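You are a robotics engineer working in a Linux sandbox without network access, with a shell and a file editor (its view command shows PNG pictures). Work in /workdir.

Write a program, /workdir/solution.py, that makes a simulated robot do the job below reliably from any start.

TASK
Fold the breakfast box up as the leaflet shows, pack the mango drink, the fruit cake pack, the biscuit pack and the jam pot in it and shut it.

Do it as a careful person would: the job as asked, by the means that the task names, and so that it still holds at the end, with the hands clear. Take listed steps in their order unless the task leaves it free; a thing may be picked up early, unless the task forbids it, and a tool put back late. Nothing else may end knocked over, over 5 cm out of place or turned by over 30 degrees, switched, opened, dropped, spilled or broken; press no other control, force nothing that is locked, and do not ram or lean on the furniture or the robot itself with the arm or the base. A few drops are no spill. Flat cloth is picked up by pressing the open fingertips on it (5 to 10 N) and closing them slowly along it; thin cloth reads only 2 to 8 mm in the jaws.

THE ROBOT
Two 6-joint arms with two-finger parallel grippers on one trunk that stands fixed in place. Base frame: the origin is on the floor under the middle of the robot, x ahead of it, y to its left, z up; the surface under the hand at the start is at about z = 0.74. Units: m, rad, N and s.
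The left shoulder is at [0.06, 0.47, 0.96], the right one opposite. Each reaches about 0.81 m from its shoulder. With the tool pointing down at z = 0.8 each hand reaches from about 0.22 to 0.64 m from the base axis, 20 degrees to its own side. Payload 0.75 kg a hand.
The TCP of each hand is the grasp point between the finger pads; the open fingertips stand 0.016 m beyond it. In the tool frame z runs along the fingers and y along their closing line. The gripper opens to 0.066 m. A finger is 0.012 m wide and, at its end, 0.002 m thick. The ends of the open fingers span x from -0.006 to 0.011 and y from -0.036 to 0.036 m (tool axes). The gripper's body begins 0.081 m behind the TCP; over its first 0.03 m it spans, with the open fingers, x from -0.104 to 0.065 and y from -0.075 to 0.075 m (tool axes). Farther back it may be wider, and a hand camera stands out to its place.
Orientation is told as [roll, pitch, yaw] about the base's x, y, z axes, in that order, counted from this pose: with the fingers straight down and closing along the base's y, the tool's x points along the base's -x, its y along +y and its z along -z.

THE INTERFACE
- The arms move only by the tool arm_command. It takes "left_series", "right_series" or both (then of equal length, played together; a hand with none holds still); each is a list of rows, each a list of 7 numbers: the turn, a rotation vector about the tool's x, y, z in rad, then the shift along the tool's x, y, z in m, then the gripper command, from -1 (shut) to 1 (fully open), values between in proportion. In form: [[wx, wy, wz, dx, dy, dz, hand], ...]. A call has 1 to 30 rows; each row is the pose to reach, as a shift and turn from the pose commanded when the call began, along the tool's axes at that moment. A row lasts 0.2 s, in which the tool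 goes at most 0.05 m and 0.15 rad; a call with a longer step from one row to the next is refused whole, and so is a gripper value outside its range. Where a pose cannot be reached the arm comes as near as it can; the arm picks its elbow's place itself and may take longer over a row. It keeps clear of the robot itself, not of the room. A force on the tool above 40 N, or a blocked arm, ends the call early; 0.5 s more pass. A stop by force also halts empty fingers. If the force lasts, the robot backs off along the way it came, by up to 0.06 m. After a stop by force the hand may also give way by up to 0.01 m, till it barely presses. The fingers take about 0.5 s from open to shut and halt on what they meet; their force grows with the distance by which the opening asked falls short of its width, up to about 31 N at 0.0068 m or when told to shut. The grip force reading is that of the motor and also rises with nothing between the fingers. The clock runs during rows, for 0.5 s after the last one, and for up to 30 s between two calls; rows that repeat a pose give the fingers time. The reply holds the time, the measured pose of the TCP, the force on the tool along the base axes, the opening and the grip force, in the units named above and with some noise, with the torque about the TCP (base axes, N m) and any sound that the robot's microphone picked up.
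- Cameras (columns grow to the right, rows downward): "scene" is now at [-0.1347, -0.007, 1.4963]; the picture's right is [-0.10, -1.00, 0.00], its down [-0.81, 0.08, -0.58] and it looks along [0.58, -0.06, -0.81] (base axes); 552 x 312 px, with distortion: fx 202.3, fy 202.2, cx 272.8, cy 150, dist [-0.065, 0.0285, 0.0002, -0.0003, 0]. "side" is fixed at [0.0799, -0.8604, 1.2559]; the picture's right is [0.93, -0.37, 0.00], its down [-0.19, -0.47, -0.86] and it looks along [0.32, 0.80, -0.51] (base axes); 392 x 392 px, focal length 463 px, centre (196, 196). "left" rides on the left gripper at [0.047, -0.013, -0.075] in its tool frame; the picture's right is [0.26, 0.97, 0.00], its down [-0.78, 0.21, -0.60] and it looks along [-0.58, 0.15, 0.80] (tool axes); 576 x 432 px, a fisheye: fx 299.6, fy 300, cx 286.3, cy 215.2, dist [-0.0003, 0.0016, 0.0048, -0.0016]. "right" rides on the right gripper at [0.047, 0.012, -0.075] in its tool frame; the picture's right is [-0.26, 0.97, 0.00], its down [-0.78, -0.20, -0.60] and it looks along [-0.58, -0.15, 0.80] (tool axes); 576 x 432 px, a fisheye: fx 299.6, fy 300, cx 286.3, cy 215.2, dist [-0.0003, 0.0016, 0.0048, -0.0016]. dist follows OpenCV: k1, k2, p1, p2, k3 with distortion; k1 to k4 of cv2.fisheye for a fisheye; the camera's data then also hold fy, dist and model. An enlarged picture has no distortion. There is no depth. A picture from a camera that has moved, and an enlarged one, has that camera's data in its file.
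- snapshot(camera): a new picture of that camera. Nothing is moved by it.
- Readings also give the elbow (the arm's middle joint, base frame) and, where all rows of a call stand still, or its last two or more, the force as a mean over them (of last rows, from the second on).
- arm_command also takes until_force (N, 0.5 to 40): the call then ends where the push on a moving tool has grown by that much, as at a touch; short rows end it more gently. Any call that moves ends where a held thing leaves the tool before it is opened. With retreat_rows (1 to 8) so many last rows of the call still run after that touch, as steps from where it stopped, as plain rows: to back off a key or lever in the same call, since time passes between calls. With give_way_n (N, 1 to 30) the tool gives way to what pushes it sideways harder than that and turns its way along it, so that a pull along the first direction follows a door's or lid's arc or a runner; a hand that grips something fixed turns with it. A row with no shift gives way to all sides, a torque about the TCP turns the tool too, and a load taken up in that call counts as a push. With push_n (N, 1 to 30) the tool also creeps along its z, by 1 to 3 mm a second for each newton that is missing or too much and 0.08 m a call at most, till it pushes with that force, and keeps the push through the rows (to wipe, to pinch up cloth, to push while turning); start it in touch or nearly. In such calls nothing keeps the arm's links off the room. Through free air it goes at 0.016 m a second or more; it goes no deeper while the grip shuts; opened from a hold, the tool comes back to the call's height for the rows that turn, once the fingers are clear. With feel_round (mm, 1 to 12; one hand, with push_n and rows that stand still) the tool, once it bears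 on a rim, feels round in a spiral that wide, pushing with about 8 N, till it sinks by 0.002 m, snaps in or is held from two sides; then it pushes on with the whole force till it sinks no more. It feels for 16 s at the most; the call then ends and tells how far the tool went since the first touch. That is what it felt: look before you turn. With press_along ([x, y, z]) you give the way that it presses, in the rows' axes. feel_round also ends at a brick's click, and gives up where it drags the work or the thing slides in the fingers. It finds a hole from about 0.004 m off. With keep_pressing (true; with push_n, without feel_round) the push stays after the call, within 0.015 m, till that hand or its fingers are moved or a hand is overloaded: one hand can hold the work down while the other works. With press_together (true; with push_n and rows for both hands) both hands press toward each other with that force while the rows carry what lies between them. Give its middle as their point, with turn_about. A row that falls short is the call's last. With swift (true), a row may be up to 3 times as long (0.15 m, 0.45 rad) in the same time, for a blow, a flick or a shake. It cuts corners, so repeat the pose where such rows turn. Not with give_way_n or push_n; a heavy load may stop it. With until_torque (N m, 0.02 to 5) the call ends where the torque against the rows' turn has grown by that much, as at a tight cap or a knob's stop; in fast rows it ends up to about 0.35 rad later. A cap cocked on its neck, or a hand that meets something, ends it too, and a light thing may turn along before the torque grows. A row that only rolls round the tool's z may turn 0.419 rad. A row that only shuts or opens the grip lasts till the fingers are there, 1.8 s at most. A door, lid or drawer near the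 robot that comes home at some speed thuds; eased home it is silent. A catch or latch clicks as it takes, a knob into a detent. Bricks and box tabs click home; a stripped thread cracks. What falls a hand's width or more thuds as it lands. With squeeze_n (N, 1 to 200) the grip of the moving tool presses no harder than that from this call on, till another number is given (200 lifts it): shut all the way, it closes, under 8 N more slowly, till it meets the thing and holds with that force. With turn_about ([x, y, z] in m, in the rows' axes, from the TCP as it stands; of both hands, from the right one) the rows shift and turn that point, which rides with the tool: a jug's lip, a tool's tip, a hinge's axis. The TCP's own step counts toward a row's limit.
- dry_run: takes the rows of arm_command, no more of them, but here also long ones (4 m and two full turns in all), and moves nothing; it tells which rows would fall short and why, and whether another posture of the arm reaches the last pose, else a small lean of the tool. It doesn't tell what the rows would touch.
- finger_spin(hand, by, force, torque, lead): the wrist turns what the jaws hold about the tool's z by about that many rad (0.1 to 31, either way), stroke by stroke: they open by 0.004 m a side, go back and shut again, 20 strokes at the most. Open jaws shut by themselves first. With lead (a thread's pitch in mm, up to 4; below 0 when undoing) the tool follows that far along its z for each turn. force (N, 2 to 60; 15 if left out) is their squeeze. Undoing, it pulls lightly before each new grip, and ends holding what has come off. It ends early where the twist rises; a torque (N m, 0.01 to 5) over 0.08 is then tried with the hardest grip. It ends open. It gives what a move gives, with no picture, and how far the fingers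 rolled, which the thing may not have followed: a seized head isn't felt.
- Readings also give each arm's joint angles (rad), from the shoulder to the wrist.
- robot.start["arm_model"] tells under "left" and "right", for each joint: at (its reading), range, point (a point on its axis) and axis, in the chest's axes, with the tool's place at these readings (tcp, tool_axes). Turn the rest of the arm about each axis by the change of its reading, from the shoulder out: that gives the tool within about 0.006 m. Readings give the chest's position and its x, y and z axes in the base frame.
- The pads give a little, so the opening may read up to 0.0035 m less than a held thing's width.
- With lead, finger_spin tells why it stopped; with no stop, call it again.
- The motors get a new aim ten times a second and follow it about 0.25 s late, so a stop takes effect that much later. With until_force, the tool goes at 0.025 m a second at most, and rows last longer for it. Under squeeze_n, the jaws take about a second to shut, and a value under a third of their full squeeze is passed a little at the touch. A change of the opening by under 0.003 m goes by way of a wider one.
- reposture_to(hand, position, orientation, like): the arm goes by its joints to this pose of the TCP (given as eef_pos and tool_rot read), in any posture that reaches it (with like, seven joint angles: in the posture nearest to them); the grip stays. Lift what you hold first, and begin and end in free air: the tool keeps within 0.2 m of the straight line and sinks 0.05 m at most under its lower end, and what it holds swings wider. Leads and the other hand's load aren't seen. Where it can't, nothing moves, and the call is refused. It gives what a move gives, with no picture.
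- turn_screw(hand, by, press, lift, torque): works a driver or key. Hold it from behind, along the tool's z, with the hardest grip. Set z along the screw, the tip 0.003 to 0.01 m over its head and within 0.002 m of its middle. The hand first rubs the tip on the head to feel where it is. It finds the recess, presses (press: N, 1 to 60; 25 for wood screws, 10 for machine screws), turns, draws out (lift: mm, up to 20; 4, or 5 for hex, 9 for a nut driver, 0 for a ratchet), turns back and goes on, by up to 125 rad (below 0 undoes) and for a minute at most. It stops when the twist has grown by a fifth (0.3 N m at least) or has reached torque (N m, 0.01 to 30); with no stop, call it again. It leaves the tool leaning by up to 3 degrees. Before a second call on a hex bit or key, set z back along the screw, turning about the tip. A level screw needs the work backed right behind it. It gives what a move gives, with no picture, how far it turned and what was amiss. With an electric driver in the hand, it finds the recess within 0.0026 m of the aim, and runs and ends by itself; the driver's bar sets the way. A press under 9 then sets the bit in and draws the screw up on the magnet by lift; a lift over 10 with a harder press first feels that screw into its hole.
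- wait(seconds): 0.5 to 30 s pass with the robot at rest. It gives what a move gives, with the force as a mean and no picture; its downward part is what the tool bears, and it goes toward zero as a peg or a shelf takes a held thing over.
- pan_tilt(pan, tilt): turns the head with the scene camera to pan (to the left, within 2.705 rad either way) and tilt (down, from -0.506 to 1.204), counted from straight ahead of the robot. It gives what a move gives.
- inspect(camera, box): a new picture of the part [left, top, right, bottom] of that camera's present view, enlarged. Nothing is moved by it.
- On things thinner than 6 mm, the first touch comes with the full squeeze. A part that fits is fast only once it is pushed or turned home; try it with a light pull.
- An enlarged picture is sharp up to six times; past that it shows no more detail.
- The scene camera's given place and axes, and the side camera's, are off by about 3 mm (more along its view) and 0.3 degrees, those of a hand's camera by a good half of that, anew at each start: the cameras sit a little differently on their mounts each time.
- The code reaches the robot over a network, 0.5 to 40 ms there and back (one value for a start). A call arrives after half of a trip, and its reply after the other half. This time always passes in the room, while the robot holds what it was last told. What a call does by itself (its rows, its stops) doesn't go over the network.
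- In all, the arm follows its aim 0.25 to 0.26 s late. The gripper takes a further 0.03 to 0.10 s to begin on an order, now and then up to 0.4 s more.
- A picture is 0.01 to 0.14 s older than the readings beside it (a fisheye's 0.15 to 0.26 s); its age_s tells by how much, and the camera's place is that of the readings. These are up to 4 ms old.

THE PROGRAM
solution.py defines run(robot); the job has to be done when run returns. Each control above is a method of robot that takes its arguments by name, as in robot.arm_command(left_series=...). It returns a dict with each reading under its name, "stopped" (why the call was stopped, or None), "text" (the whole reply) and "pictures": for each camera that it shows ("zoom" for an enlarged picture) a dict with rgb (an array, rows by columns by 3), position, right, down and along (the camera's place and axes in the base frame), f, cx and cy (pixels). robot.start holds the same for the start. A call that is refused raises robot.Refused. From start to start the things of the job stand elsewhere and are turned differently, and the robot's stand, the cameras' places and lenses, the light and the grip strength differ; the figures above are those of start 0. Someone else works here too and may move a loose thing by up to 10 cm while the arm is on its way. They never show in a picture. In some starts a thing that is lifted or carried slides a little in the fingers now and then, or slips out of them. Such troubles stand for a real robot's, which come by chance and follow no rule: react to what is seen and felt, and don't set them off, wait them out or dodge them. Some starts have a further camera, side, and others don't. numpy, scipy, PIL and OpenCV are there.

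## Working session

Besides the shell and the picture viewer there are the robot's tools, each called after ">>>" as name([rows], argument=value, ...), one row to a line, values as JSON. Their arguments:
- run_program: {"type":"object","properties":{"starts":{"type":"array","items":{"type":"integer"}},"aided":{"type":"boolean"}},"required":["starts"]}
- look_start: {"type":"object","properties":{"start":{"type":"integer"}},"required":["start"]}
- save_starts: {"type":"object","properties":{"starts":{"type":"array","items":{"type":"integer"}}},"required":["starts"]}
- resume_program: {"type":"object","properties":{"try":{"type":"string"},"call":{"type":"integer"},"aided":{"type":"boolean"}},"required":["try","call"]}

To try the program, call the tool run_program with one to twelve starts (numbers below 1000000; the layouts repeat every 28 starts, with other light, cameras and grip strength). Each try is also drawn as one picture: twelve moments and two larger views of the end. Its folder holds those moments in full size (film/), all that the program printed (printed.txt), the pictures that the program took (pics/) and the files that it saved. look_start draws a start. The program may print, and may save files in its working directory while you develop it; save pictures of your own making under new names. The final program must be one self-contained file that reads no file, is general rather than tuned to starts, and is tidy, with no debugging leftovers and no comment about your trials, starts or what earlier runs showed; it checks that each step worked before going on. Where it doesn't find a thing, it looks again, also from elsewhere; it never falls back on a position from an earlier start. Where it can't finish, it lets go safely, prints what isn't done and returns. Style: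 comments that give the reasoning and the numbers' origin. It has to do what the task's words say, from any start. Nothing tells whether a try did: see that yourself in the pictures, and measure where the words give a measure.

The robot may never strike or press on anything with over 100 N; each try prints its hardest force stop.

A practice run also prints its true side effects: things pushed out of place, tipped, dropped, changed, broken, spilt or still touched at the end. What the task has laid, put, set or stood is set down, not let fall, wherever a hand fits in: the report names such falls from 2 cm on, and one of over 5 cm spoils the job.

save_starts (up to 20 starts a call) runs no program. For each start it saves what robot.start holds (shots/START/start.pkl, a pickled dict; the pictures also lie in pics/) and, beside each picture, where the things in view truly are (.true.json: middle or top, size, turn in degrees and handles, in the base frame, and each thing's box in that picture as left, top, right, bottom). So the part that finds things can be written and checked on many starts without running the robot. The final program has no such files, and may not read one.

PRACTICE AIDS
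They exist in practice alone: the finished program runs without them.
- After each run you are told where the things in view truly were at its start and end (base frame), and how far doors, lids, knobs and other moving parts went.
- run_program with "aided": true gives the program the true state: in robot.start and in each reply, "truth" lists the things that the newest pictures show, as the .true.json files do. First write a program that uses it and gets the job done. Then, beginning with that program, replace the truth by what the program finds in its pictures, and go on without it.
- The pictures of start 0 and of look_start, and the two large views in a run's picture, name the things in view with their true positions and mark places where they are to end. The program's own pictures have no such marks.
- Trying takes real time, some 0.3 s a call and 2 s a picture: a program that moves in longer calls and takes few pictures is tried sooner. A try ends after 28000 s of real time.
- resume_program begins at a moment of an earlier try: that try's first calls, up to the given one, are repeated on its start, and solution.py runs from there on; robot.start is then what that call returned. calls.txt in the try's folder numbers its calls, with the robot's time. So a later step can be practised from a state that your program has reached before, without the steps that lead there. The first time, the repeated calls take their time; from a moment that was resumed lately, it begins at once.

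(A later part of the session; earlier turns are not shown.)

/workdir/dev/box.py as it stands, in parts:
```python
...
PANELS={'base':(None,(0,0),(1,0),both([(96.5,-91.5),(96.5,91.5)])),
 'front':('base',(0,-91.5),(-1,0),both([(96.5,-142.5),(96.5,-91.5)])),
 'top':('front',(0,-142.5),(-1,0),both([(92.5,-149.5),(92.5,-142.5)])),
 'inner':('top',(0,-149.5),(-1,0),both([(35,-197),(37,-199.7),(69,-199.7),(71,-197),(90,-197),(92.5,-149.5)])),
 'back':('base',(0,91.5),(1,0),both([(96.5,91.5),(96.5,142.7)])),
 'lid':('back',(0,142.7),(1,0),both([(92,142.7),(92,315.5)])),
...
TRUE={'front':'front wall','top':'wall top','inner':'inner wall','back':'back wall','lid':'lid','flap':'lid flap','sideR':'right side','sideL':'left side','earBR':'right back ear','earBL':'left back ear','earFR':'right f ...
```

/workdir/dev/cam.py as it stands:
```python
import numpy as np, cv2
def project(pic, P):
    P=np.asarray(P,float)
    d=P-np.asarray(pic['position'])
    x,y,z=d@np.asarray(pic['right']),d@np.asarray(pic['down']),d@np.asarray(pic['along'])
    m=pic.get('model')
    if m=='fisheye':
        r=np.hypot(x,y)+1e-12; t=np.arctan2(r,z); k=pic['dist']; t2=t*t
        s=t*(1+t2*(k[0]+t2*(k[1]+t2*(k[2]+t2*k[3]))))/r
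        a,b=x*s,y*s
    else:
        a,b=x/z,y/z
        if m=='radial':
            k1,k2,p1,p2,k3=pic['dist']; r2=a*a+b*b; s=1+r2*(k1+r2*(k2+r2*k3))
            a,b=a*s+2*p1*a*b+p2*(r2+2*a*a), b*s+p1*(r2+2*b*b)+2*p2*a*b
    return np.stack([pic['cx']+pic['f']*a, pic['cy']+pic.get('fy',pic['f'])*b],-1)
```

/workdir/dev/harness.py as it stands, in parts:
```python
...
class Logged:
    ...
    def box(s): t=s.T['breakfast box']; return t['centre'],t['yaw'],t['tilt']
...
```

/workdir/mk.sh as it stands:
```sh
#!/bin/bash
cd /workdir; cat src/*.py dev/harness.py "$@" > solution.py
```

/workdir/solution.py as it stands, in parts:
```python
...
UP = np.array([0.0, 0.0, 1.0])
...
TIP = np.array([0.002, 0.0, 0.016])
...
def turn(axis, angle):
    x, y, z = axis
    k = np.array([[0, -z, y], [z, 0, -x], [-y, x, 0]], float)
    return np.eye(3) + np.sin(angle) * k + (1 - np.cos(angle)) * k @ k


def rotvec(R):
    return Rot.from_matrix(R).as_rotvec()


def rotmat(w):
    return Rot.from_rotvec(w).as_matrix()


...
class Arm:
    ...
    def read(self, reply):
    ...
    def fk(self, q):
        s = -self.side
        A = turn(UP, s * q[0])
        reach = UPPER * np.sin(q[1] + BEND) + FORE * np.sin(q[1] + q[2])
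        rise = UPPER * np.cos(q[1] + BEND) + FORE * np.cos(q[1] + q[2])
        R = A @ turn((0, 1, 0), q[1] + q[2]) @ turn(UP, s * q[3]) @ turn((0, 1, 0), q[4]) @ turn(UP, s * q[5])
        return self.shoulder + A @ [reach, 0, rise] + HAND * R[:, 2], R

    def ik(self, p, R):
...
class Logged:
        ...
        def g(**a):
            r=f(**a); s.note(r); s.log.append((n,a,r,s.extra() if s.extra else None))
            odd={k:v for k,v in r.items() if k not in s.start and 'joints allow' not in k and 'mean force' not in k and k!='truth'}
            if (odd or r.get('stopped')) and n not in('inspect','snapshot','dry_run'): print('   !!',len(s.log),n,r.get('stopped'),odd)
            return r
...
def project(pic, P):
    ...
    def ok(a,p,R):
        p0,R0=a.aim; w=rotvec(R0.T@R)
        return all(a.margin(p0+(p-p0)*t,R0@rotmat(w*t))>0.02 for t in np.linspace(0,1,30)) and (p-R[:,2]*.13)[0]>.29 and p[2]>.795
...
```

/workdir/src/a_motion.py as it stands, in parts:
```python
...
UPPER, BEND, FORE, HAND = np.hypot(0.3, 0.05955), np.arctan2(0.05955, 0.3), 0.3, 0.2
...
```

```bash
cd /workdir; cut -c1-420 runs/008_start4/printed.txt; grep -h '!!' runs/008_start{7,20}/printed.txt | cut -c1-250; cat > dev/a5.py <<'E'
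import sys; sys.path.insert(0,'.')
from solution import *
np.set_printoptions(precision=1,suppress=True,linewidth=200)
def jac(a,q):
    p,R=a.fk(q); J=np.zeros((6,6))
    for j in range(6):
        d=np.zeros(6); d[j]=1e-6; p2,R2=a.fk(q+d); J[:,j]=np.r_[p2-p,rotvec(R2@R.T)]/1e-6
    return J
for s in (4,7,20):
  st,log=pickle.load(open(f'runs/008_start{s}/log.pkl','rb'))
  for k,h in enumerate(('left','right')):
    a=Arm(h,st); rows=[]; qp=a.q
    for n,args,r,ex in log:
        if n!='arm_command' or h+'_series' not in args: continue
        a.read(r); qc=a.ik(*ex[k][0]); tau=jac(a,a.q).T@np.r_[a.force,r[h+'_torque']]
        rows.append((a.q-qc,tau,a.q-qp,np.full(6,ex[k][1][0][2]),a.q)); qp=a.q
    lag,tau,dq,z,q=map(np.array,zip(*rows)); free=z[:,0]>.77
    print(s,h,'kp',np.array([np.polyfit(lag[:,j],tau[:,j],1)[0] for j in range(6)]),'corr',np.array([np.corrcoef(lag[:,j],tau[:,j])[0,1]*100 for j in range(6)]))
    for sg in (1,-1): print('   ',sg,np.array([lag[free&(dq[:,j]*sg>.005),j].mean()*1000 for j in range(6)]),np.array([lag[free&(dq[:,j]*sg>.005),j].std()*1000 for j in range(6)]))
E
python3 dev/a5.py
```

```text
{'stopped': None, 'text': 'every row is in reach', 'every row is in reach': '', 'truth': [{'name': 'breakfast box', 'centre': [0.383, 0.002, 0.741], 'size': [0.193, 0.183, 0.003], 'yaw': -178.0, 'tilt': 0, 'foot_top_z': [0.74, 0.743]}, {'name': 'mango drink', 'centre': [0.31, 0.485, 0.756], 'size': [0.084, 0.046, 0.033], 'yaw': 27.0, 'tilt': 0, 'foot_top_z': [0.74, 0.773]}, {'name': 'breakfast box inside', 'top': [0.
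{'stopped': None, 'text': "left hand would fall short: row 1 (row 1: the arm would meet the robot's body; short by 0.066 m and 0.052 rad; no clear posture reaches the last pose from here)", 'left hand would fall short': "row 1 (row 1: the arm would meet the robot's body; short by 0.066 m and 0.052 rad; no clear posture reaches the last pose from here)", 'truth': [{'name': 'breakfast box', 'centre': [0.383, 0.002, 0.7
4 left kp [ 39.3  47.  154.9   3.1  -3.1  -0.7] corr [ 21.6  47.6  71.9  11.5  -1.6 -12.7]
    1 [-2.2 -8.  -9.4 -4.7 -4.7 -1.8] [ 1.4 12.4  6.9  5.9  5.8  6.6]
    -1 [ 3.9 29.4  8.4  2.3  4.5  5.1] [2.1 5.3 8.4 6.5 6.  4.9]
4 right kp [ 51.9  65.2 169.4   5.    9.9   0.4] corr [40.5 58.8 75.6 19.1  5.8  6.4]
    1 [-3.  -9.  -9.4 -7.4 -2.4  0.1] [1.7 3.7 3.8 6.2 4.5 5. ]
    -1 [ 3.1 25.4  4.3 -0.3  6.1  2.6] [1.9 9.3 7.  4.1 3.9 5.9]
7 left kp [ 64.4  59.4 163.3   2.5   0.7   0.6] corr [35.9 54.1 80.  14.6  0.4 14. ]
    1 [ -2.3  -9.1  -8.9 -11.1  -3.4   1.5] [ 1.4  3.6  3.9  7.3  5.2 10.1]
    -1 [ 3.4 28.8  5.9 -5.6  6.5  7.3] [1.1 6.9 8.1 9.7 3.8 6.3]
7 right kp [ 37.1  40.8 172.4   0.4 -29.4  -0.8] corr [ 24.4  38.3  78.2   1.8 -15.2 -13.5]
    1 [ -2.9  -8.3 -13.6  -1.2  -2.8  -2.6] [1.6 3.6 6.4 7.2 4.4 3.6]
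    -1 [ 3.8 31.1  5.1  4.3 10.   3.1] [1.4 8.9 7.  4.4 4.4 4.7]
20 left kp [ 31.5  51.9 182.5   0.2 -28.8  -1. ] corr [ 13.9  46.1  85.1   0.6 -13.5 -19.6]
    1 [ -2.4  -9.1 -10.4   0.5  -3.3  -5.1] [1.1 4.4 4.8 4.7 4.7 6.3]
    -1 [ 2.6 25.4  7.3  5.2  5.2  2.3] [ 1.2 10.   7.1  6.7  5.2  4.4]
20 right kp [  4.5  44.6 189.1   1.2 -33.    1.4] corr [  1.9  43.8  76.8   3.7 -15.1  28.9]
    1 [ -3.3  -6.5 -12.3  -1.1  -0.9  -6.9] [1.  7.2 5.6 6.  5.9 4.7]
    -1 [ 2.6 31.2  1.8  3.4  8.5  2.1] [ 1.4 12.1  8.3  4.5  4.8  4.4]
```

```bash
cd /workdir && cat > dev/a6.py <<'E'
import sys; sys.path.insert(0,'.')
from solution import *
from scipy.optimize import least_squares
np.set_printoptions(precision=1,suppress=True,linewidth=200)
ALL=[]
for s in (4,7,20):
  st,log=pickle.load(open(f'runs/008_start{s}/log.pkl','rb'))
  for k,h in enumerate(('left','right')):
    a=Arm(h,st); p00=a.p; rows=[]; qp=a.q
    for i,(n,args,r,ex) in enumerate(log):
        if n!='arm_command' or h+'_series' not in args: continue
        if i+1<len(log) and log[i+1][0]=='wait': r=log[i+1][2]
        a.read(r)
        if ex[k][1][0][2]>.77: rows.append((ex[k][0],a.q,a.q-qp,i))
        qp=a.q
    q=np.array([r[1] for r in rows]); dq=np.array([r[2] for r in rows]); mv=np.abs(dq)>.005
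    def lag(x):
        W=rotmat(x[3:6]); return q-np.array([a.ik(W@(r[0][0]-p00)+p00+x[:3],W@r[0][1]) for r in rows])
    def res(x): return ((lag(x)-x[6:12]+x[12:18]*np.sign(dq))*mv).ravel()
    o=least_squares(res,np.zeros(18),loss='soft_l1',f_scale=.002); x=o.x
    print(s,h,'off',x[:6]*1000,'bias',x[6:12]*1000,'band',x[12:]*1000,'mad',np.array([np.median(np.abs(o.fun.reshape(-1,6)[mv[:,j],j])) for j in range(6)])*1500,st[h+'_tool_rot'])
    ALL.append((lag(x),q,dq))
    if s==7 and k==0:
        for r,l in list(zip(rows,lag(x)))[:22]: print(r[3],np.round(r[1]*100).astype(int),np.round(r[2]*1000).astype(int),l*1000)
pickle.dump(ALL,open('dev/lag.pkl','wb'))
E
python3 dev/a6.py
```

```text
4 left off [  3.6   2.6   6.1 -13.4 -12.8  11.4] bias [11.5 19.6  7.6 -3.8 -0.   1.9] band [ 3.  20.   9.4  2.4  5.6  3. ] mad [1.7 3.9 5.5 2.5 3.6 4.3] [0.009, 0.009, -0.001]
4 right off [ -2.7   4.1   8.5  16.1 -12.6   9.2] bias [-11.   22.9   7.7  -7.2  -2.8   0.4] band [ 3.  16.8  7.1  2.9  4.   2.5] mad [1.6 4.4 4.4 3.7 4.  3.7] [-0.007, 0.009, 0.0]
7 left off [ -0.3  -3.3   2.6  -4.  -11.4  -7.2] bias [-6.7 12.5  3.9 -0.2  4.3 -0.2] band [ 2.8 19.3  7.7  3.2  4.3  3.5] mad [1.1 5.  3.2 3.7 4.2 4.1] [0.007, 0.011, 0.0]
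0 [ 23  -6 207   0 113  -6] [-268 -332  562    3 -233 -566] [-3.8 17.7 -4.6  1.2  9.2  5.9]
8 [ 92  73 121 -22 156  85] [ 684  787 -868 -226  422  915] [-9.9 -5.3 12.5  1.  -2.9 -8.2]
11 [ 95  73 121 -27 159  86] [ 30  -6   1 -41  32   7] [-9.6 36.2 -5.7  2.8  1.1 -0.8]
12 [ 92  68 125 -23 155  83] [-29 -41  46  39 -37 -29] [-3.1 33.3 -5.1 -2.9  9.9  3.4]
13 [ 94  72 113 -19 164  83] [  24   34 -120   33   87    1] [-10.3  -9.3  17.4  -1.1  -9.1  -4.4]
14 [ 79 102  78  30 173  -2] [-152  306 -356  497   95 -851] [-4.5 -9.8 22.6 -4.8 -8.8  1.3]
17 [ 76  96  88  26 167  -6] [-27 -66  99 -44 -63 -40] [-2.  39.4 -5.2  0.9  8.1  9.3]
18 [ 75  93  96  26 161  -7] [-17 -33  82   5 -54  -8] [-3.9 36.4  0.5 -4.2  1.4  4.2]
19 [ 75  86 111  30 156  -6] [ -1 -61 152  33 -54  13] [-9.2 32.5 -0.8 -4.6  2.8 -4.9]
20 [ 71  83 113   4 166 -87] [ -35  -30   17 -253  101 -816] [-4.6 33.8  1.   0.6  2.1  6.8]
23 [ 69  83 108   3 168 -85] [-20  -1 -49 -19  21  24] [-2.5  9.4  4.6  0.1  2.5  0.5]
24 [ 73  85 107   1 169 -85] [ 33  17  -7 -19   7   1] [-8.1 -6.8 12.2  1.2 -3.7  4.3]
25 [ 71  88 102   1 171 -90] [-18  30 -47   4  22 -54] [-5.1 -7.8 14.3 -3.  -5.7  0.5]
26 [ 81  38 171 -36  93 -18] [ 102 -500  689 -367 -785  725] [ -9.4  28.3  -5.1  10.4  13.6 -10.5]
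29 [ 79  31 177 -40  96 -21] [-22 -66  58 -38  30 -30] [-4.4 25.2 -0.7  5.6 -2.  -0.6]
30 [ 75  25 181 -40  96 -25] [-40 -67  38   0   6 -46] [-3.3 26.2 -5.8  1.2  6.7 -2.8]
31 [ 78  22 189 -49  93 -17] [ 37 -26  78 -98 -27  80] [-9.6 23.9 -3.   6.7  3.8 -6.2]
32 [ 93  30 191 -58  30  37] [ 148   73   21  -86 -638  546] [-6.1 -8.1  1.8 -7.7  5.1  6.2]
35 [ 99  31 185 -53  40  33] [ 54  11 -60  52 106 -42] [-9.4 -8.5 11.5  0.7  1.2  2.1]
36 [104  31 185 -66  46  49] [  51    0   -4 -130   61  159] [-8.7  1.2  9.6  1.1  2.  -0.2]
37 [105  31 178 -55  56  36] [  11   -1  -60  108   94 -134] [-9.9  6.  16.3 -1.1 -6.8  5.1]
38 [ 90  56 152  20  80 -73] [ -150   250  -265   746   243 -1089] [-6.4 -6.7 12.4 -0.7  0.7  0.4]
7 right off [ -1.9   2.4   9.   15.8 -12.8   5.6] bias [-6.4 26.5  6.7  1.  -1.8 -0.6] band [ 3.3 20.1  9.7  3.   6.1  3.7] mad [1.1 3.5 3.5 3.8 3.3 3. ] [-0.011, 0.007, 0.002]
20 left off [  3.6   1.6   7.3 -15.1 -12.6  10.3] bias [ 9.  18.  12.   0.3 -2.6 -1.5] band [ 2.2 18.1 10.2  3.7  4.1  3.6] mad [1.4 4.3 3.2 2.9 3.6 3.3] [0.012, 0.009, -0.002]
20 right off [ -6.3   5.3   5.4   9.1 -11.4  19.1] bias [-19.6  19.7   6.    4.4   0.1  -1.7] band [ 2.9 21.3  8.5  2.5  5.1  4.9] mad [1.2 5.7 4.1 3.3 5.  3.8] [-0.009, 0.007, 0.002]
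```

```bash
cd /workdir && cat > dev/a7.py <<'E'
import sys; sys.path.insert(0,'.')
from solution import *
np.set_printoptions(precision=1,suppress=True,linewidth=200)
st,log=pickle.load(open('runs/007_start4/log.pkl','rb'))
A=[Arm(h,st) for h in('left','right')]
for i in (0,1,2,4,5,6,7,8,9):
    n,args,r,ex=log[i]
    for k,a in enumerate(A):
        qp=a.q; a.read(r); e=log[max(i,2)][3]
        if k==1 or i<3: print(i,n,k,(a.q-qp)*1000,(a.q-a.ik(*e[k][0]))*1000,a.force)
for s in (4,7,20):
  st,log=pickle.load(open(f'runs/008_start{s}/log.pkl','rb'))
  for k,h in enumerate(('left','right')):
    a=Arm(h,st); p00,R00,q0=a.p,a.R,a.q; rows=[]; qp=a.q
    for i,(n,args,r,ex) in enumerate(log):
        if n!='arm_command' or h+'_series' not in args: continue
        if i+1<len(log) and log[i+1][0]=='wait': r=log[i+1][2]
        a.read(r)
        if ex[k][1][0][2]>.77: rows.append((ex[k][0],a.q,a.q-qp,i))
        qp=a.q
    q=np.array([r[1] for r in rows]); dq=np.array([r[2] for r in rows]); mv=np.abs(dq)>.005
    sag=q0[1]+q0[2]+q0[4]-np.pi
    for hyp in (0,1,2):
        p1,R1=a.fk(q0-[0,sag*hyp,0,0,0,0]); W=R1@R00.T
        lag=q-np.array([a.ik(W@(r[0][0]-p00)+p1,W@r[0][1]) for r in rows])
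        out=[]
        for j in range(6):
            m=mv[:,j]; X=np.c_[np.ones(m.sum()),-np.sign(dq[m,j])]; c=np.linalg.lstsq(X,lag[m,j],rcond=None)[0]; out.append([*c,np.abs(lag[m,j]-X@c).mean()])
        print(s,h,hyp,*(np.array(out).T*1000))
E
python3 dev/a7.py
```

```text
0 reposture_to 0 [    7.1  -200.8   554.     -0.3  -327.4 -1183.2] [-2.6 35.3 -5.8 -0.9  9.   6.1] [ 5.1 -4.8 -0.6]
0 reposture_to 1 [-0.3 -1.2  2.   0.4 -3.6 -0.3] [-155.6   25.5 -427.6    0.1  410.7 1044.4] [2.5 1.6 1.2]
1 reposture_to 0 [ 0.2 -1.3  2.  -0.1 -0.8 -1.8] [-2.4 34.  -3.8 -1.   8.2  4.4] [ 4.8 -4.6 -0.3]
1 reposture_to 1 [  155.2     2.    423.4    -4.2  -405.1 -1036.8] [-0.3 27.5 -4.2 -4.1  5.6  7.6] [3.1 3.5 1. ]
2 pan_tilt 0 [-0.  -0.4  0.5 -0.  -0.1 -0. ] [-2.4 33.6 -3.2 -1.   8.1  4.3] [ 4.6 -3.9  1.4]
2 pan_tilt 1 [-0.2 -0.4  2.1 -0.  -1.7 -0.2] [-0.5 27.1 -2.1 -4.1  3.9  7.4] [4.1 3.1 1.5]
4 arm_command 1 [ -12.6  500.6 -287.7  421.8 -449.2 -412.1] [  1.6   1.5  27.  -11.8  -4.4   7.6] [-3.9 -3.7  1.7]
5 arm_command 1 [ -0.3  33.5  -9.5  24.9 -19.3 -26.4] [ 1.3  3.9 11.8 -3.4  5.1  2.4] [-5.3 -5.5  4.3]
6 arm_command 1 [ -0.3   7.1  -8.2  14.9 -14.6 -17.5] [  1.  -10.5   9.6  -0.    8.9  -0.6] [-5.8 -6.9 12.9]
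7 arm_command 1 [ -0.2   5.6  -5.1  17.2 -16.4 -14.2] [  0.8 -26.8   6.6   5.4  10.3  -0.1] [-8.5 -9.3 21.7]
8 arm_command 1 [ -0.3   6.8  -9.8  13.7 -11.2 -12.2] [  0.5 -42.5   0.    6.8  16.2   2.8] [-11.1 -11.5  28.6]
9 arm_command 1 [  0.4   5.   -5.3  13.1 -17.1 -12.9] [  0.8 -60.5  -0.9   7.4  15.6   5.1] [-12.6 -13.7  34.1]
4 left 0 [ 0.9  9.7 -0.7 -2.   0.3  1.7] [ 2.9 19.3  7.9  2.8  4.6  3. ] [1.5 3.8 5.6 5.1 4.1 4.4]
4 left 1 [ 0.9 22.1 -0.7 -1.5  0.1  1.6] [ 3.  19.3  7.9  2.6  4.5  3.2] [1.5 3.8 5.6 3.2 4.2 3.8]
4 left 2 [ 1.  34.5 -0.7 -1.1 -0.2  1.5] [ 3.2 19.3  7.9  2.4  4.5  3.4] [1.8 3.8 5.6 3.1 4.2 3.6]
4 right 0 [ 0.1  8.6 -3.2 -4.1  2.1  1.5] [ 2.9 16.5  5.6  2.9  3.5  0.9] [1.3 4.7 4.4 3.9 3.5 4. ]
4 right 1 [-0.  19.7 -3.2 -2.1  2.1  0.1] [ 3.1 16.4  5.6  3.   3.6  0.9] [1.2 4.7 4.4 3.3 3.4 3.8]
4 right 2 [-0.2 30.8 -3.2 -0.1  2.  -1.2] [ 3.3 16.3  5.6  3.1  3.7  1. ] [1.4 4.6 4.4 3.6 3.4 4.2]
7 left 0 [ 0.4 10.4 -1.5 -8.3  1.6  4.2] [ 2.8 18.2  6.7  2.5  4.3  2.6] [1.  4.6 3.9 5.3 3.5 5.2]
7 left 1 [-0.3 22.6 -1.5 -3.2  1.1  1.3] [ 3.1 18.3  6.7  2.9  4.2  3.3] [1.1 4.5 3.9 3.8 3.6 4.5]
7 left 2 [-1.1 34.9 -1.5  1.9  0.5 -1.6] [ 3.4 18.4  6.7  3.4  4.2  3.9] [1.4 4.4 3.9 4.  4.  4.5]
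7 right 0 [ 0.3 11.8 -4.9  1.8  3.9  0.1] [ 3.1 19.4  8.6  2.4  5.6  2.7] [1.1 4.8 5.3 4.8 3.5 3.1]
7 right 1 [ 0.7 24.5 -4.9  1.   3.9  0.6] [ 3.4 19.4  8.6  2.9  5.7  3.5] [1.3 4.9 5.3 3.4 3.5 2.7]
7 right 2 [ 1.  37.3 -4.9  0.2  3.9  1.1] [ 3.8 19.3  8.6  3.4  5.7  4.3] [1.5 5.1 5.3 3.1 3.5 3.1]
20 left 0 [ 0.1  8.6 -1.9  2.9  1.2 -1.4] [ 2.2 16.8  8.2  1.8  3.9  3.4] [0.9 5.4 4.8 4.3 3.9 4.4]
20 left 1 [ 0.6 23.  -1.9  0.3  0.6  0.4] [ 2.5 16.7  8.2  3.2  4.   3.8] [1.2 5.7 4.8 2.6 3.9 3.9]
20 left 2 [ 1.1 37.3 -1.9 -2.3 -0.1  2.2] [ 2.8 16.6  8.2  4.5  4.   4.2] [1.7 6.  4.8 4.3 4.2 4.8]
20 right 0 [-0.4 12.  -5.8  1.   4.1 -1.9] [ 2.8 18.9  6.1  1.7  4.1  4.3] [0.9 6.6 5.8 3.8 4.3 3.4]
20 right 1 [-0.2 23.2 -5.8  0.9  3.8 -1.6] [ 3.  18.8  6.1  2.4  4.1  4.5] [1.2 6.8 5.8 3.  4.3 3.4]
20 right 2 [-0.  34.3 -5.8  0.8  3.5 -1.3] [ 3.2 18.6  6.1  3.2  4.   4.7] [1.5 7.  5.8 3.5 4.4 4. ]
```

```bash
cd /workdir && cat > dev/a8.py <<'E'
import sys; sys.path.insert(0,'.'); sys.path.insert(0,'dev')
from solution import *
from box import PANELS
from scipy.optimize import least_squares
np.set_printoptions(precision=1,suppress=True,linewidth=200)
def inside(poly,p): return cv2.pointPolygonTest(np.array(poly,np.float32),(float(p[0]),float(p[1])),False)>=0
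pts=[];nrm=[]
for n,(par,pv,ax,poly) in PANELS.items():
    P=np.array(poly,float); 
    for a,b in zip(P,np.roll(P,-1,0)):
        l=np.linalg.norm(b-a)
        if l<8: continue
        t=(b-a)/l; nn=np.array([t[1],-t[0]])
        for u in np.linspace(3,l-3,max(1,int(l/4))):
            p=a+t*u
            if not any(inside(q[3],p+nn*d) for q in PANELS.values() for d in (1,5)): pts.append(p); nrm.append(nn)
pts=np.array(pts)/1000; nrm=np.array(nrm)
def true_pose(truth):
    A=[];Bp=[]
    C={'front':(0,-117.1),'top':(0,-146.2),'inner':(0,-174.6),'back':(0,117.4),'lid':(0,229.3),'flap':(0,336.7),'sideR':(122.1,0),'sideL':(-122.1,0),'earBR':(122,117),'earBL':(-122,117),'earFR':(122,-117.3),'earFL':(-122,-117.3),'wingR':(112,232.7),'wingL':(-112,232.7)}
    T={t['name']:t for t in truth}
    A=[(0,0)];Bp=[T['breakfast box']['centre'][:2]]
    for k,c in C.items():
        if 'breakfast box '+TRUE[k] in T: A.append(c); Bp.append(T['breakfast box '+TRUE[k]]['centre'][:2])
    A=np.array(A)@[1,1j]/1000; Bp=np.array(Bp)@[1,1j]
    z=np.sum((Bp-Bp.mean())*np.conj(A-A.mean())); z/=abs(z); c=Bp.mean()-z*A.mean()
    return np.array([c.real,c.imag,.743]),turn(UP,np.angle(z))
def moved(pic,x,c):
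    W=rotmat(x[3:]); q=dict(pic); q['position']=W@(pic['position']-c)+c+x[:3]
    for k in('right','down','along'): q[k]=W@pic[k]
    return q
def fit(pic,pose,c,draw=None):
    rgb=cv2.GaussianBlur(pic['rgb'].astype(np.float32),(0,0),.8); f=rgb[...,0]-rgb[...,2]; lum=rgb.mean(2)
    P=pose[0]+pts@pose[1][:,:2].T; N=nrm@pose[1][:,:2].T; Tn=np.cross(UP,N); x=np.zeros(6)
    P=P-UP*.001*(((pic['position']-P)*N).sum(1)>0)[:,None]
    dark=cv2.dilate(cv2.erode((lum<75).astype(np.uint8),np.ones((7,7))),np.ones((15,15))).astype(np.float32)
    for rad in (25,15,8,4,3):
        q=moved(pic,x,c); uv=project(q,P); t=project(q,P+Tn*1e-4)-uv; n=np.c_[t[:,1],-t[:,0]]; n/=np.linalg.norm(n,axis=1)[:,None]
        n*=np.sign(((project(q,P+N*1e-4)-uv)*n).sum(1))[:,None]
        s=np.arange(-rad-1,rad+1.01,.5); g=(uv[:,None]+n[:,None]*s[None,:,None]).astype(np.float32)
        prof=cv2.remap(f,g[...,0],g[...,1],cv2.INTER_LINEAR); bad=cv2.remap(dark,g[...,0],g[...,1],cv2.INTER_LINEAR,borderValue=1)
        d=(prof[:,:-4]-prof[:,4:])*(bad[:,2:-2]+bad[:,4:]+bad[:,:-4]==0); k=d.argmax(1); ok=(d.max(1)>15)&(k>0)&(k<d.shape[1]-1)
        k=np.clip(k,1,d.shape[1]-2); i=np.arange(len(k)); sub=.5*(d[i,k-1]-d[i,k+1])/(d[i,k-1]-2*d[i,k]+d[i,k+1]-1e-6)
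        tgt=uv+n*(s[2:-2][k]+.5*sub)[:,None]
        if ok.sum()<30: return None
        o=least_squares(lambda x:np.r_[((project(moved(pic,x,c),P[ok])-tgt[ok])*n[ok]).sum(1),x/[.02,.02,.02,.2,.2,.2]],x,loss='soft_l1',f_scale=max(.5,rad/8),x_scale=[1,1,1,5,5,5]); x=o.x
    sd=np.sqrt(np.diag(np.linalg.inv(o.jac.T@o.jac)))
    return x,ok.sum(),np.median(np.abs(o.fun[:-6])),sd
if __name__=='__main__':
  OUT=[]
  for s in (4,7,20):
    st,log=pickle.load(open(f'runs/008_start{s}/log.pkl','rb')); A={h:Arm(h,st) for h in('left','right')}; last=st
    for i,(n,args,r,ex) in enumerate(log):
        if n=='inspect':
            o=fit(r['pictures']['zoom'],true_pose(st['truth']),np.array([.4,0,.74])); print(s,'zoom',o[0]*1000,o[1:3])
        if n=='snapshot' and args['camera']!='scene':
            h=args['camera']; a=A[h]; a.read(last)
            try: o=fit(r['pictures'][h],true_pose(r['truth']),a.tip)
            except KeyError: continue
            if o is None: continue
            OUT.append((s,h,a.q,a.tip,a.R,*o,a.force))
            if s==7: print(s,h[0],i,np.round(a.tip*1000).astype(int),'dp',o[0][:3]*1000,'w(tool)',np.degrees(a.R.T@o[0][3:]),o[1],round(o[2],2),o[3][:3]*1000)
        elif 'left_eef_pos' in r: last=r
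  pickle.dump(OUT,open('dev/cal.pkl','wb'))
E
python3 dev/a8.py
```

```text
4 zoom [ 2.9  2.4  0.9 -0.8 -4.   7.5] (np.int64(405), np.float64(0.11343583285900902))
4 zoom [-0.5  1.   6.3  1.5  8.   9.7] (np.int64(219), np.float64(0.1608943840738824))
4 zoom [ 3.5  2.3  0.  -0.7 -5.1  7.6] (np.int64(317), np.float64(0.12201034445377842))
7 zoom [ 5.6 -6.2 -5.7 -6.7 -1.8 -0.8] (np.int64(404), np.float64(0.12466321178053823))
7 zoom [ 5.2 -6.1 -5.2 -7.2 -0.  -1.1] (np.int64(283), np.float64(0.1725237433897577))
7 zoom [ 6.8 -6.2 -7.4 -7.6 -3.6 -1.1] (np.int64(281), np.float64(0.10113219950004412))
7 l 10 [371 140 838] dp [ 0.2 -3.4 -1.3] w(tool) [ 0.8 -0.2 -0.9] 159 0.21 [0.5 1.  1. ]
7 l 16 [364  72 807] dp [ 1.6 -4.5 -2.2] w(tool) [ 0.2 -1.  -1. ] 84 0.11 [0.8 1.  0.6]
7 l 22 [387 177 812] dp [ 1.  -5.8 -1.5] w(tool) [-1.1 -0.5 -0.9] 165 0.17 [0.4 0.5 0.6]
7 l 28 [419 182 861] dp [-0.6 -4.3 -0.1] w(tool) [-0.1 -1.  -1.1] 243 0.12 [0.6 0.4 0.4]
7 l 34 [398  73 886] dp [-2.4 -2.5  0.7] w(tool) [ 0.2 -1.1 -1.1] 227 0.13 [0.7 0.9 0.4]
7 l 40 [366  39 831] dp [ 1.5 -2.6 -0.2] w(tool) [-0.9 -1.  -1.2] 195 0.12 [0.5 1.2 0.8]
7 l 46 [497  75 806] dp [3.4 2.2 0.4] w(tool) [-0.2 -1.3 -1. ] 131 0.13 [1.4 0.8 0.8]
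7 l 52 [330 169 858] dp [ 1.4 -1.  -2.6] w(tool) [ 0.7 -1.1 -1. ] 255 0.12 [0.4 0.4 0.6]
7 l 58 [434 107 873] dp [ 0.2 -4.2 -3.4] w(tool) [-0.5 -1.  -0.8] 218 0.16 [0.5 0.4 0.2]
7 l 64 [397 200 874] dp [-2.  -5.4 -0.2] w(tool) [-0.5 -1.  -1.1] 302 0.14 [0.3 0.2 0.4]
7 l 70 [356 122 815] dp [ 1.1 -3.9 -1.3] w(tool) [ 0.5 -0.8 -1.1] 186 0.21 [0.4 0.6 0.7]
7 l 76 [331 195 826] dp [ 0.1 -4.5  0.7] w(tool) [ 0.9 -0.3 -1. ] 153 0.14 [0.2 0.4 0.9]
7 l 81 [335 213 805] dp [-0.8 -4.1  0.6] w(tool) [ 1.  -0.3 -1.1] 112 0.12 [0.2 0.3 0.8]
7 l 83 [335 213 804] dp [-0.2 -3.   1.9] w(tool) [ 2.  -0.4 -0.9] 74 0.15 [0.4 1.2 1.8]
7 l 87 [375  20 756] dp [ 1.3 -2.2  2.7] w(tool) [ 0.4 -1.2 -1.1] 119 0.17 [0.2 1.2 0.8]
7 l 93 [376  17 744] dp [ 0.6 -1.2 -0.9] w(tool) [ 0.3 -0.8 -1.1] 123 0.16 [0.1 1.4 0.8]
7 l 100 [453  98 756] dp [ 1.2 -4.   3.7] w(tool) [ 0.2 -1.2 -1.6] 57 0.08 [8.1 4.8 3.2]
7 l 106 [457  95 745] dp [-0.2 -3.4  0. ] w(tool) [ 0.3 -0.7 -1.4] 50 0.06 [4.2 4.4 2. ]
7 r 113 [360  61 815] dp [-3.1  6.6 -0.9] w(tool) [ 0.7 -2.2 -3.5] 134 0.15 [0.4 1.2 0.9]
7 r 119 [ 446 -195  846] dp [-2.7  9.5 -3.6] w(tool) [ 1.2 -2.3 -3.3] 222 0.09 [0.4 0.3 0.3]
7 r 125 [405 -43 844] dp [-3.6  6.9  0.8] w(tool) [ 1.1 -2.1 -4. ] 177 0.11 [0.6 0.7 0.5]
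7 r 131 [ 303 -105  852] dp [-4.   5.3 -7.4] w(tool) [-1.3 -3.3 -3.5] 67 0.2 [1.9 3.7 3.1]
7 r 137 [ 454 -182  819] dp [-5.6 11.2 -2. ] w(tool) [ 1.9 -1.5 -3.6] 162 0.11 [0.8 0.3 0.6]
7 r 143 [ 460 -102  851] dp [-4.2  7.7  0.7] w(tool) [ 1.7 -1.4 -3.9] 216 0.12 [0.6 0.2 0.3]
7 r 149 [357   2 811] dp [-6.8 10.9  0.3] w(tool) [-0.5 -2.3 -3.9] 181 0.12 [0.3 0.6 0.9]
7 r 155 [ 462 -150  835] dp [-1.6  7.5 -2.9] w(tool) [ 0.8 -2.4 -3.4] 169 0.1 [0.5 0.3 0.2]
7 r 161 [347  26 800] dp [-2.7  7.  -0.2] w(tool) [ 1.1 -2.  -3.6] 144 0.13 [0.2 1.4 1.1]
7 r 167 [346 -42 875] dp [-1.4  8.5 -4.3] w(tool) [-1.3 -2.3 -3.3] 256 0.15 [0.2 0.4 0.4]
7 r 173 [ 468 -121  840] dp [ 0.7  9.8 -1.8] w(tool) [-0.6 -1.9 -3.1] 119 0.16 [1.2 0.9 0.4]
7 r 179 [464   8 842] dp [-0.9  7.8  0.2] w(tool) [-1.3 -1.8 -3.4] 159 0.15 [0.6 0.4 0.3]
7 r 184 [452  29 801] dp [-1.3  7.   0.3] w(tool) [-1.4 -1.8 -3.7] 92 0.18 [0.5 0.6 0.4]
7 r 186 [452  29 801] dp [-1.6  6.2  0.3] w(tool) [-1.5 -1.9 -3.7] 81 0.14 [0.7 0.8 0.3]
7 r 190 [373 -17 758] dp [-3.4  8.3 -0.4] w(tool) [ 0.6 -2.5 -3.4] 135 0.09 [0.1 0.4 0.4]
7 r 196 [375 -14 744] dp [-3.2  8.5 -1.8] w(tool) [ 0.6 -2.3 -3.5] 136 0.12 [0.1 0.3 0.3]
7 r 203 [452 -95 758] dp [-2.5  9.6  1. ] w(tool) [-0.1 -2.5 -4.1] 72 0.08 [3.2 4.4 1.4]
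7 r 209 [455 -93 744] dp [-0.7  5.9 -0.7] w(tool) [-0.5 -2.6 -4.6] 62 0.1 [0.6 2.3 0.9]
20 zoom [10.2 -0.  -5.3  3.4 -2.3  0.3] (np.int64(391), np.float64(0.12951263669781551))
20 zoom [ 9.7  0.  -4.4  3.3  0.1  0.4] (np.int64(239), np.float64(0.16587480594099102))
20 zoom [11.4 -0.  -6.8  3.1 -3.8 -0. ] (np.int64(292), np.float64(0.14328204400669214))
```

```bash
cd /workdir && cat > dev/a9.py <<'E'
import sys; sys.path.insert(0,'.'); sys.path.insert(0,'dev')
from solution import *
np.set_printoptions(precision=1,suppress=True,linewidth=200)
def jac(a,q):
    p,R=a.fk(q); J=np.zeros((6,6))
    for j in range(6):
        d=np.zeros(6); d[j]=1e-6; p2,R2=a.fk(q+d); J[:,j]=np.r_[p2+R2@TIP-p-R@TIP,rotvec(R2@R.T)]/1e-6
    return J
OUT=pickle.load(open('dev/cal.pkl','rb')); st=pickle.load(open('shots/4/start.pkl','rb'))
for s in (4,7,20):
  for h in('left','right'):
    a=Arm(h,st); D=[o for o in OUT if o[:2]==(s,h) and o[8][:3].max()<.0016 and o[3][2]>.75 and o[7]<.3]
    for model in ('j','jm','jmg','jmb'):
      X=[];Y=[];Wt=[]
      for _,_,q,tip,R,x,n,med,sd,F in D:
        J=jac(a,q); cols=[J]; pri=[.03]*6
        M=np.zeros((6,6)); M[:3,:3]=R; M[3:,3:]=R; cols.append(M); pri+=[.002]*3+[.003]*3 if 'm' not in model else [.01]*3+[.05]*3
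        if 'g' in model:
            tau=J.T@np.r_[-UP,np.cross(-R[:,2]*.13,-UP)]; cols.append(J[:,1:5]*tau[1:5]/[.5,.3,.05,.05]); pri+=[.02]*4
        if 'b' in model:
            M=np.eye(6); M[:3,3:]=np.array([np.cross(e,tip-a.shoulder) for e in np.eye(3)]).T; cols.append(M); pri+=[.01]*3+[.02]*3
        X.append(np.hstack(cols)); Y.append(x); Wt.append(1/np.hypot(sd,[.0005]*3+[.002]*3))
      X=np.vstack(X);Y=np.concatenate(Y);Wt=np.concatenate(Wt)
      c=np.linalg.lstsq(np.vstack([X*Wt[:,None],np.diag(1/np.array(pri))]),np.r_[Y*Wt,np.zeros(len(pri))],rcond=None)[0]
      print(s,h,len(D),model,'rms',(Y-X@c).reshape(-1,6).std(0)*1000,c*1000 if model in('j','jmg') else '')
    print('   raw',Y.reshape(-1,6).mean(0)*1000,Y.reshape(-1,6).std(0)*1000)
E
python3 dev/a9.py
```

```text
4 left 12 j rms [1.1 1.  1.4 3.5 2.9 2.2] [ 4.   3.2 -4.  -5.4  3.7 28.8  0.3 -0.3  0.3 -1.7 -0.2 -0.3]
4 left 12 jm rms [1.1 1.  1.4 3.4 2.8 2.2] 
4 left 12 jmg rms [1.  0.9 1.4 3.5 2.8 2.6] [  4.3   2.3 -10.4  -7.    3.7   8.    0.2  -0.5   0.6  -0.6  -0.7 -22.1  -0.1   7.9  -0.9   2.5]
4 left 12 jmb rms [0.6 1.  1.6 3.2 2.9 2.3] 
   raw [-1.4 -1.4 -0.7  5.9  7.1 20.2] [1.  1.5 1.5 6.9 6.8 3.3]
4 right 9 j rms [0.8 0.4 0.8 1.2 3.  1.3] [-12.5   1.3  -2.3  31.5  10.7 -21.3  -0.6   2.1  -0.4  -2.2  -1.9  -0.2]
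4 right 9 jm rms [0.8 0.3 0.9 1.1 3.1 1.3] 
4 right 9 jmg rms [0.8 0.3 0.8 1.2 3.  1.3] [-12.7   5.3  -4.6  31.1  11.2  -5.7  -0.7   2.3  -0.6  -2.6  -2.8 -15.9  -3.6   2.3  -0.1  -0.1]
4 right 9 jmb rms [0.7 0.4 0.8 1.1 3.  1.2] 
   raw [-1.3  0.4  1.1 15.6 24.1 -6.8] [1.1 1.4 1.1 6.2 7.8 3.5]
7 left 14 j rms [0.6 0.9 1.4 2.5 4.6 2.4] [  1.7  -1.6   7.6   7.9 -24.9  17.2  -0.5   0.7  -1.   -2.7   2.4  -0.2]
7 left 14 jm rms [0.6 0.9 1.4 2.6 4.5 2.5] 
7 left 14 jmg rms [0.6 0.8 1.3 2.9 4.2 2.5] [  1.7  -2.6  -4.4   8.6 -26.6   4.5  -0.5   0.9  -0.6  -3.5   3.9 -12.5  -0.9  15.9   2.1  -3.3]
7 left 14 jmb rms [0.5 0.7 1.4 2.7 3.4 2.2] 
   raw [  0.4  -3.3  -0.6 -15.2  -9.   16.8] [1.5 2.  1.6 7.1 5.6 5.9]
7 right 14 j rms [0.8 1.4 0.6 3.2 3.3 3.6] [ 16.9  -8.7  21.6 -17.4 -46.1 -37.9  -0.4   1.7   0.   -0.7  -3.4  -0.4]
7 right 14 jm rms [0.8 1.4 0.6 3.3 3.4 3.5] 
7 right 14 jmg rms [0.6 1.3 0.6 4.  3.4 2.9] [ 17.2   1.   10.2 -17.8 -45.5 -10.1  -0.2   1.6   0.1  -1.   -3.2 -28.   -8.7  11.2   5.8  -3.8]
7 right 14 jmb rms [0.4 0.9 0.6 2.  2.4 1.9] 
   raw [ -2.7   8.2  -1.   12.9 -43.1  56.6] [ 1.9  1.5  1.6  8.2 14.7  9.3]
20 left 13 j rms [1.1 1.1 1.4 2.5 5.4 3.3] [  3.1   3.5  -5.2  -3.5  -1.9 -64.9   0.    0.9  -2.3  -2.1   4.5   0.6]
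20 left 13 jm rms [1.2 1.1 1.4 2.5 5.2 3.2] 
20 left 13 jmg rms [1.1 1.  1.3 2.8 5.  3.3] [  3.5   6.3 -21.9  -2.7  -3.5 -17.4   0.    1.3  -2.   -2.6   5.8  48.3  -4.5  21.2   0.3  -3.2]
20 left 13 jmb rms [0.9 1.1 1.3 2.4 5.  3.3] 
   raw [  1.   -1.4   2.    4.7  -7.3 -62.7] [ 1.4  1.5  1.6 18.5 22.3  5.2]
20 right 10 j rms [0.3 0.5 1.4 1.7 1.8 1. ] [-11.6   2.4  -7.4  24.7  13.1  38.3  -1.5   0.4   2.3   1.   -3.8   0.4]
20 right 10 jm rms [0.3 0.5 1.4 1.6 1.8 0.9] 
20 right 10 jmg rms [0.3 0.5 1.2 2.1 2.1 0.9] [-11.8  17.4 -18.1  26.   14.5  10.   -1.5   0.3   2.2   2.1  -5.5  27.9 -14.1  10.4  -0.4   0.8]
20 right 10 jmb rms [0.3 0.5 1.3 1.2 1.8 1. ] 
   raw [  1.7  -0.4  -1.6  11.1  18.1 -59. ] [0.9 1.4 1.9 8.1 9.1 5. ]
```

```bash
cd /workdir
cat > dev/a10.py <<'E'
import sys; sys.path.insert(0,'.')
from solution import *
np.set_printoptions(precision=1,suppress=True,linewidth=200)
D=[]
for s in (4,7,20):
  st,log=pickle.load(open(f'runs/008_start{s}/log.pkl','rb'))
  for k,h in enumerate(('left','right')):
    a=Arm(h,st); p00,R00,q0=a.p,a.R,a.q; qp=a.q
    p1,R1=a.fk(q0-[0,q0[1]+q0[2]+q0[4]-np.pi,0,0,0,0]); W=R1@R00.T
    for i,(n,args,r,ex) in enumerate(log):
        if n!='arm_command' or h+'_series' not in args: continue
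        w=i+1<len(log) and log[i+1][0]=='wait'
        if w: r=log[i+1][2]
        a.read(r); c=ex[k][0]; lag=a.q-a.ik(W@(c[0]-p00)+p1,W@c[1])
        if ex[k][1][0][2]>.77: D.append((a.q,a.q-qp,lag,np.full(6,s*2+k)))
        elif s==7: print(h,ex[k][1][0]*1000,a.tip*1000,lag*1000,a.force)
        qp=a.q
q,dq,lag,idx=map(np.array,zip(*D))
re=UPPER*np.sin(q[:,1]+BEND); rf=FORE*np.sin(q[:,1]+q[:,2]); rh=np.sin(q[:,1]+q[:,2])*np.cos(q[:,4])+np.cos(q[:,1]+q[:,2])*np.sin(q[:,4])*np.cos(q[:,3])
for j in (1,2,4):
    m=np.abs(dq[:,j])>.008; sg=np.sign(dq[:,j]); X=np.c_[re*0+1,re,rf,rh,-sg,-sg*re,-sg*rf][m]; y=lag[m,j]; w=np.ones(len(y))
    for _ in range(10): c=np.linalg.lstsq(X*w[:,None],y*w,rcond=None)[0]; e=y-X@c; w=1/np.sqrt(np.maximum(np.abs(e),.002))
    print(j,c*1000,np.median(np.abs(e))*1500)
    best=[]
    for f in np.arange(2,400,.5):
        t=0
        for u in set(idx[:,0]):
            mm=(idx[m,0]==u)&(np.abs(e)<.012); t+=np.abs(np.sum(e[mm]*np.exp(1j*f*q[m,j][mm])))**2/mm.sum()
        best.append((t*1e3,f))
    print(np.array(sorted(best)[-3:]),np.median(best,0)[0])
E
python3 dev/a10.py
```

```text
left [370.  20. 760.] [374.9  20.1 766.3] [ -2.5   7.8 -15.1  -7.8  14.3   2.9] [ 0.1 -0.5  2.1]
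left [370.  20. 750.] [374.7  20.1 756.4] [-2.   4.8 -9.6 -8.3  9.7  1.7] [ 0.9 -1.9  2.4]
left [370.  20. 745.] [374.5  20.3 750.6] [ -1.9   6.7 -10.6  -7.9  10.8   1.8] [ 1.1 -0.5  3. ]
left [370.  20. 740.] [374.3  20.5 745.4] [-1.8  5.8 -8.  -8.   9.1  2. ] [-0.1  0.7  2.1]
left [370.  20. 735.] [374.6  20.  743.7] [-1.6 -0.1 -8.4 -8.4 13.4  2.3] [-1.   2.6  8.4]
left [370.  20. 730.] [375.   19.1 743.8] [ -1.1 -10.2  -6.7  -8.3  16.7   2.8] [-3.1  6.2 13.5]
left [370.  20. 720.] [376.5  17.1 743.6] [ -1.3 -28.4  -5.8  -8.1  23.9   1.5] [-7.9 11.  22.3]
left [370.  20. 730.] [376.6  17.  743.7] [-1.5 -8.5 -9.6 -8.1  7.7  1.5] [-4.7  6.3 13.6]
left [370.  20. 740.] [375.7  18.3 743.9] [ -1.7   9.9 -10.7  -7.8  -2.5   2.1] [ 0.5 -0.1  4.5]
left [450. 100. 760.] [452.1  97.6 766.2] [  1.8   6.8 -12.1   3.2  11.4  -4.8] [0.5 0.7 2.5]
left [450. 100. 750.] [452.7  97.8 756.4] [  1.6   6.8 -12.8   0.9  12.5  -3.5] [-0.3 -0.4  1.8]
left [450. 100. 745.] [452.5  97.7 751.1] [  1.1   6.9 -12.2   3.6  11.2  -5.7] [ 0.8 -0.5  1.7]
left [450. 100. 740.] [452.3  97.9 746.1] [  1.7   7.1 -12.9   3.   14.2  -4.4] [-0.2 -0.9  1.4]
left [450. 100. 735.] [453.1  97.2 744.6] [  2.1   0.3 -12.5   1.6  15.9  -3.4] [-2.7  1.3  6.9]
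left [450. 100. 730.] [454.   96.8 744.8] [  1.3 -10.7 -10.5   2.9  19.6  -6. ] [-5.3  4.1 11.8]
left [450. 100. 720.] [456.9  94.7 744.6] [  1.8 -29.7  -8.2  -2.9  21.   -4.5] [-10.1   9.7  20.2]
left [450. 100. 730.] [456.9  94.6 744.6] [  1.6  -6.8 -14.4  -8.1   7.    2.4] [-4.8  4.  15.3]
left [450. 100. 740.] [455.4  95.4 744.7] [  1.4  12.7 -15.3  -7.5  -4.5   1.3] [ 1.9 -1.8  5.2]
right [370. -20. 760.] [372.5 -17.5 768.4] [ -3.3   5.8 -16.1   7.   15.1  -2.7] [1.8 2.1 1.8]
right [370. -20. 750.] [372.6 -17.2 758.3] [ -2.4   6.7 -17.8   4.9  16.2  -1. ] [2.3 2.7 2.3]
right [370. -20. 745.] [372.7 -17.1 753.2] [ -2.5   7.1 -18.3   5.   16.3  -1.1] [1.6 2.4 2.2]
right [370. -20. 740.] [372.6 -17.1 747.9] [ -2.3   7.1 -17.3   5.   15.3  -1. ] [1.7 2.2 2.2]
right [370. -20. 735.] [372.4 -17.6 744.5] [ -2.7   3.4 -15.7   5.4  19.4  -1.6] [-2.5 -5.1  5.9]
right [370. -20. 730.] [372.7 -16.9 744.5] [ -2.1  -6.3 -14.5   4.6  24.   -2.7] [-4.6 -6.4 13.6]
right [370. -20. 720.] [375.  -13.8 744.4] [ -2.8 -24.  -15.    6.1  26.7  -4.1] [-5.8 -8.9 20.8]
right [370. -20. 730.] [375.  -13.8 744.4] [ -2.8  -4.4 -17.7   6.    9.9  -4.1] [-3.1 -4.1 13.1]
right [370. -20. 740.] [374.  -15.2 744.3] [ -2.6  14.  -18.    5.2  -1.1  -3.5] [2.4 3.  4.5]
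right [ 450. -100.  760.] [451.7 -95.1 768.6] [  1.8   2.6 -12.3   8.3   8.1  -7.9] [1.5 2.5 2.3]
right [ 450. -100.  750.] [451.6 -95.3 757.6] [  1.7   3.4 -10.1   7.7   5.1  -7.1] [2.2 1.5 2.3]
right [ 450. -100.  745.] [451.6 -95.4 752.8] [ 1.7  2.6 -9.4  7.6  5.4 -6.2] [1.6 1.9 2.2]
right [ 450. -100.  740.] [451.5 -95.5 747. ] [ 1.7  3.6 -8.2  7.   3.3 -5.3] [1.6 1.3 2.3]
right [ 450. -100.  735.] [451.8 -95.7 744. ] [ 1.8 -0.7 -7.3  4.7  6.4 -3.1] [0.  0.4 5. ]
right [ 450. -100.  730.] [452.6 -95.  743.8] [  1.9 -10.2  -6.7   5.1  10.9  -6.4] [-2.7 -2.4 10.6]
right [ 450. -100.  720.] [455.4 -93.  743.7] [  1.3 -30.1  -3.4   2.6  11.1  -9.3] [-9.2 -8.4 20.9]
right [ 450. -100.  730.] [455.4 -93.1 743.7] [ 1.2 -8.6 -6.2 -4.1 -6.6 -0.4] [-0.4 -1.8 12.5]
right [ 450. -100.  740.] [453.3 -94.7 743.8] [  1.8  11.3  -8.7  -4.6 -10.9   1.6] [3.4 4.5 4.8]
1 [-5.3 67.9 51.8  1.8  9.4 26.3 20.6] 3.387356724298498
[[  0.2 240.5]
 [  0.2 343.5]
 [  0.2 344. ]] 0.07286135370395408
2 [ 16.5 -52.2 -28.3   1.1   9.9 -19.6  11.2] 4.790562065410665
[[  0.3 167.5]
 [  0.3 166.5]
 [  0.3 167. ]] 0.11101179548035062
4 [ -8.6  34.1  10.9   0.5  10.8  -5.4 -18. ] 4.85617975034675
[[  0.3 358. ]
 [  0.3 357. ]
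 [  0.3 357.5]] 0.1147138055804017
```

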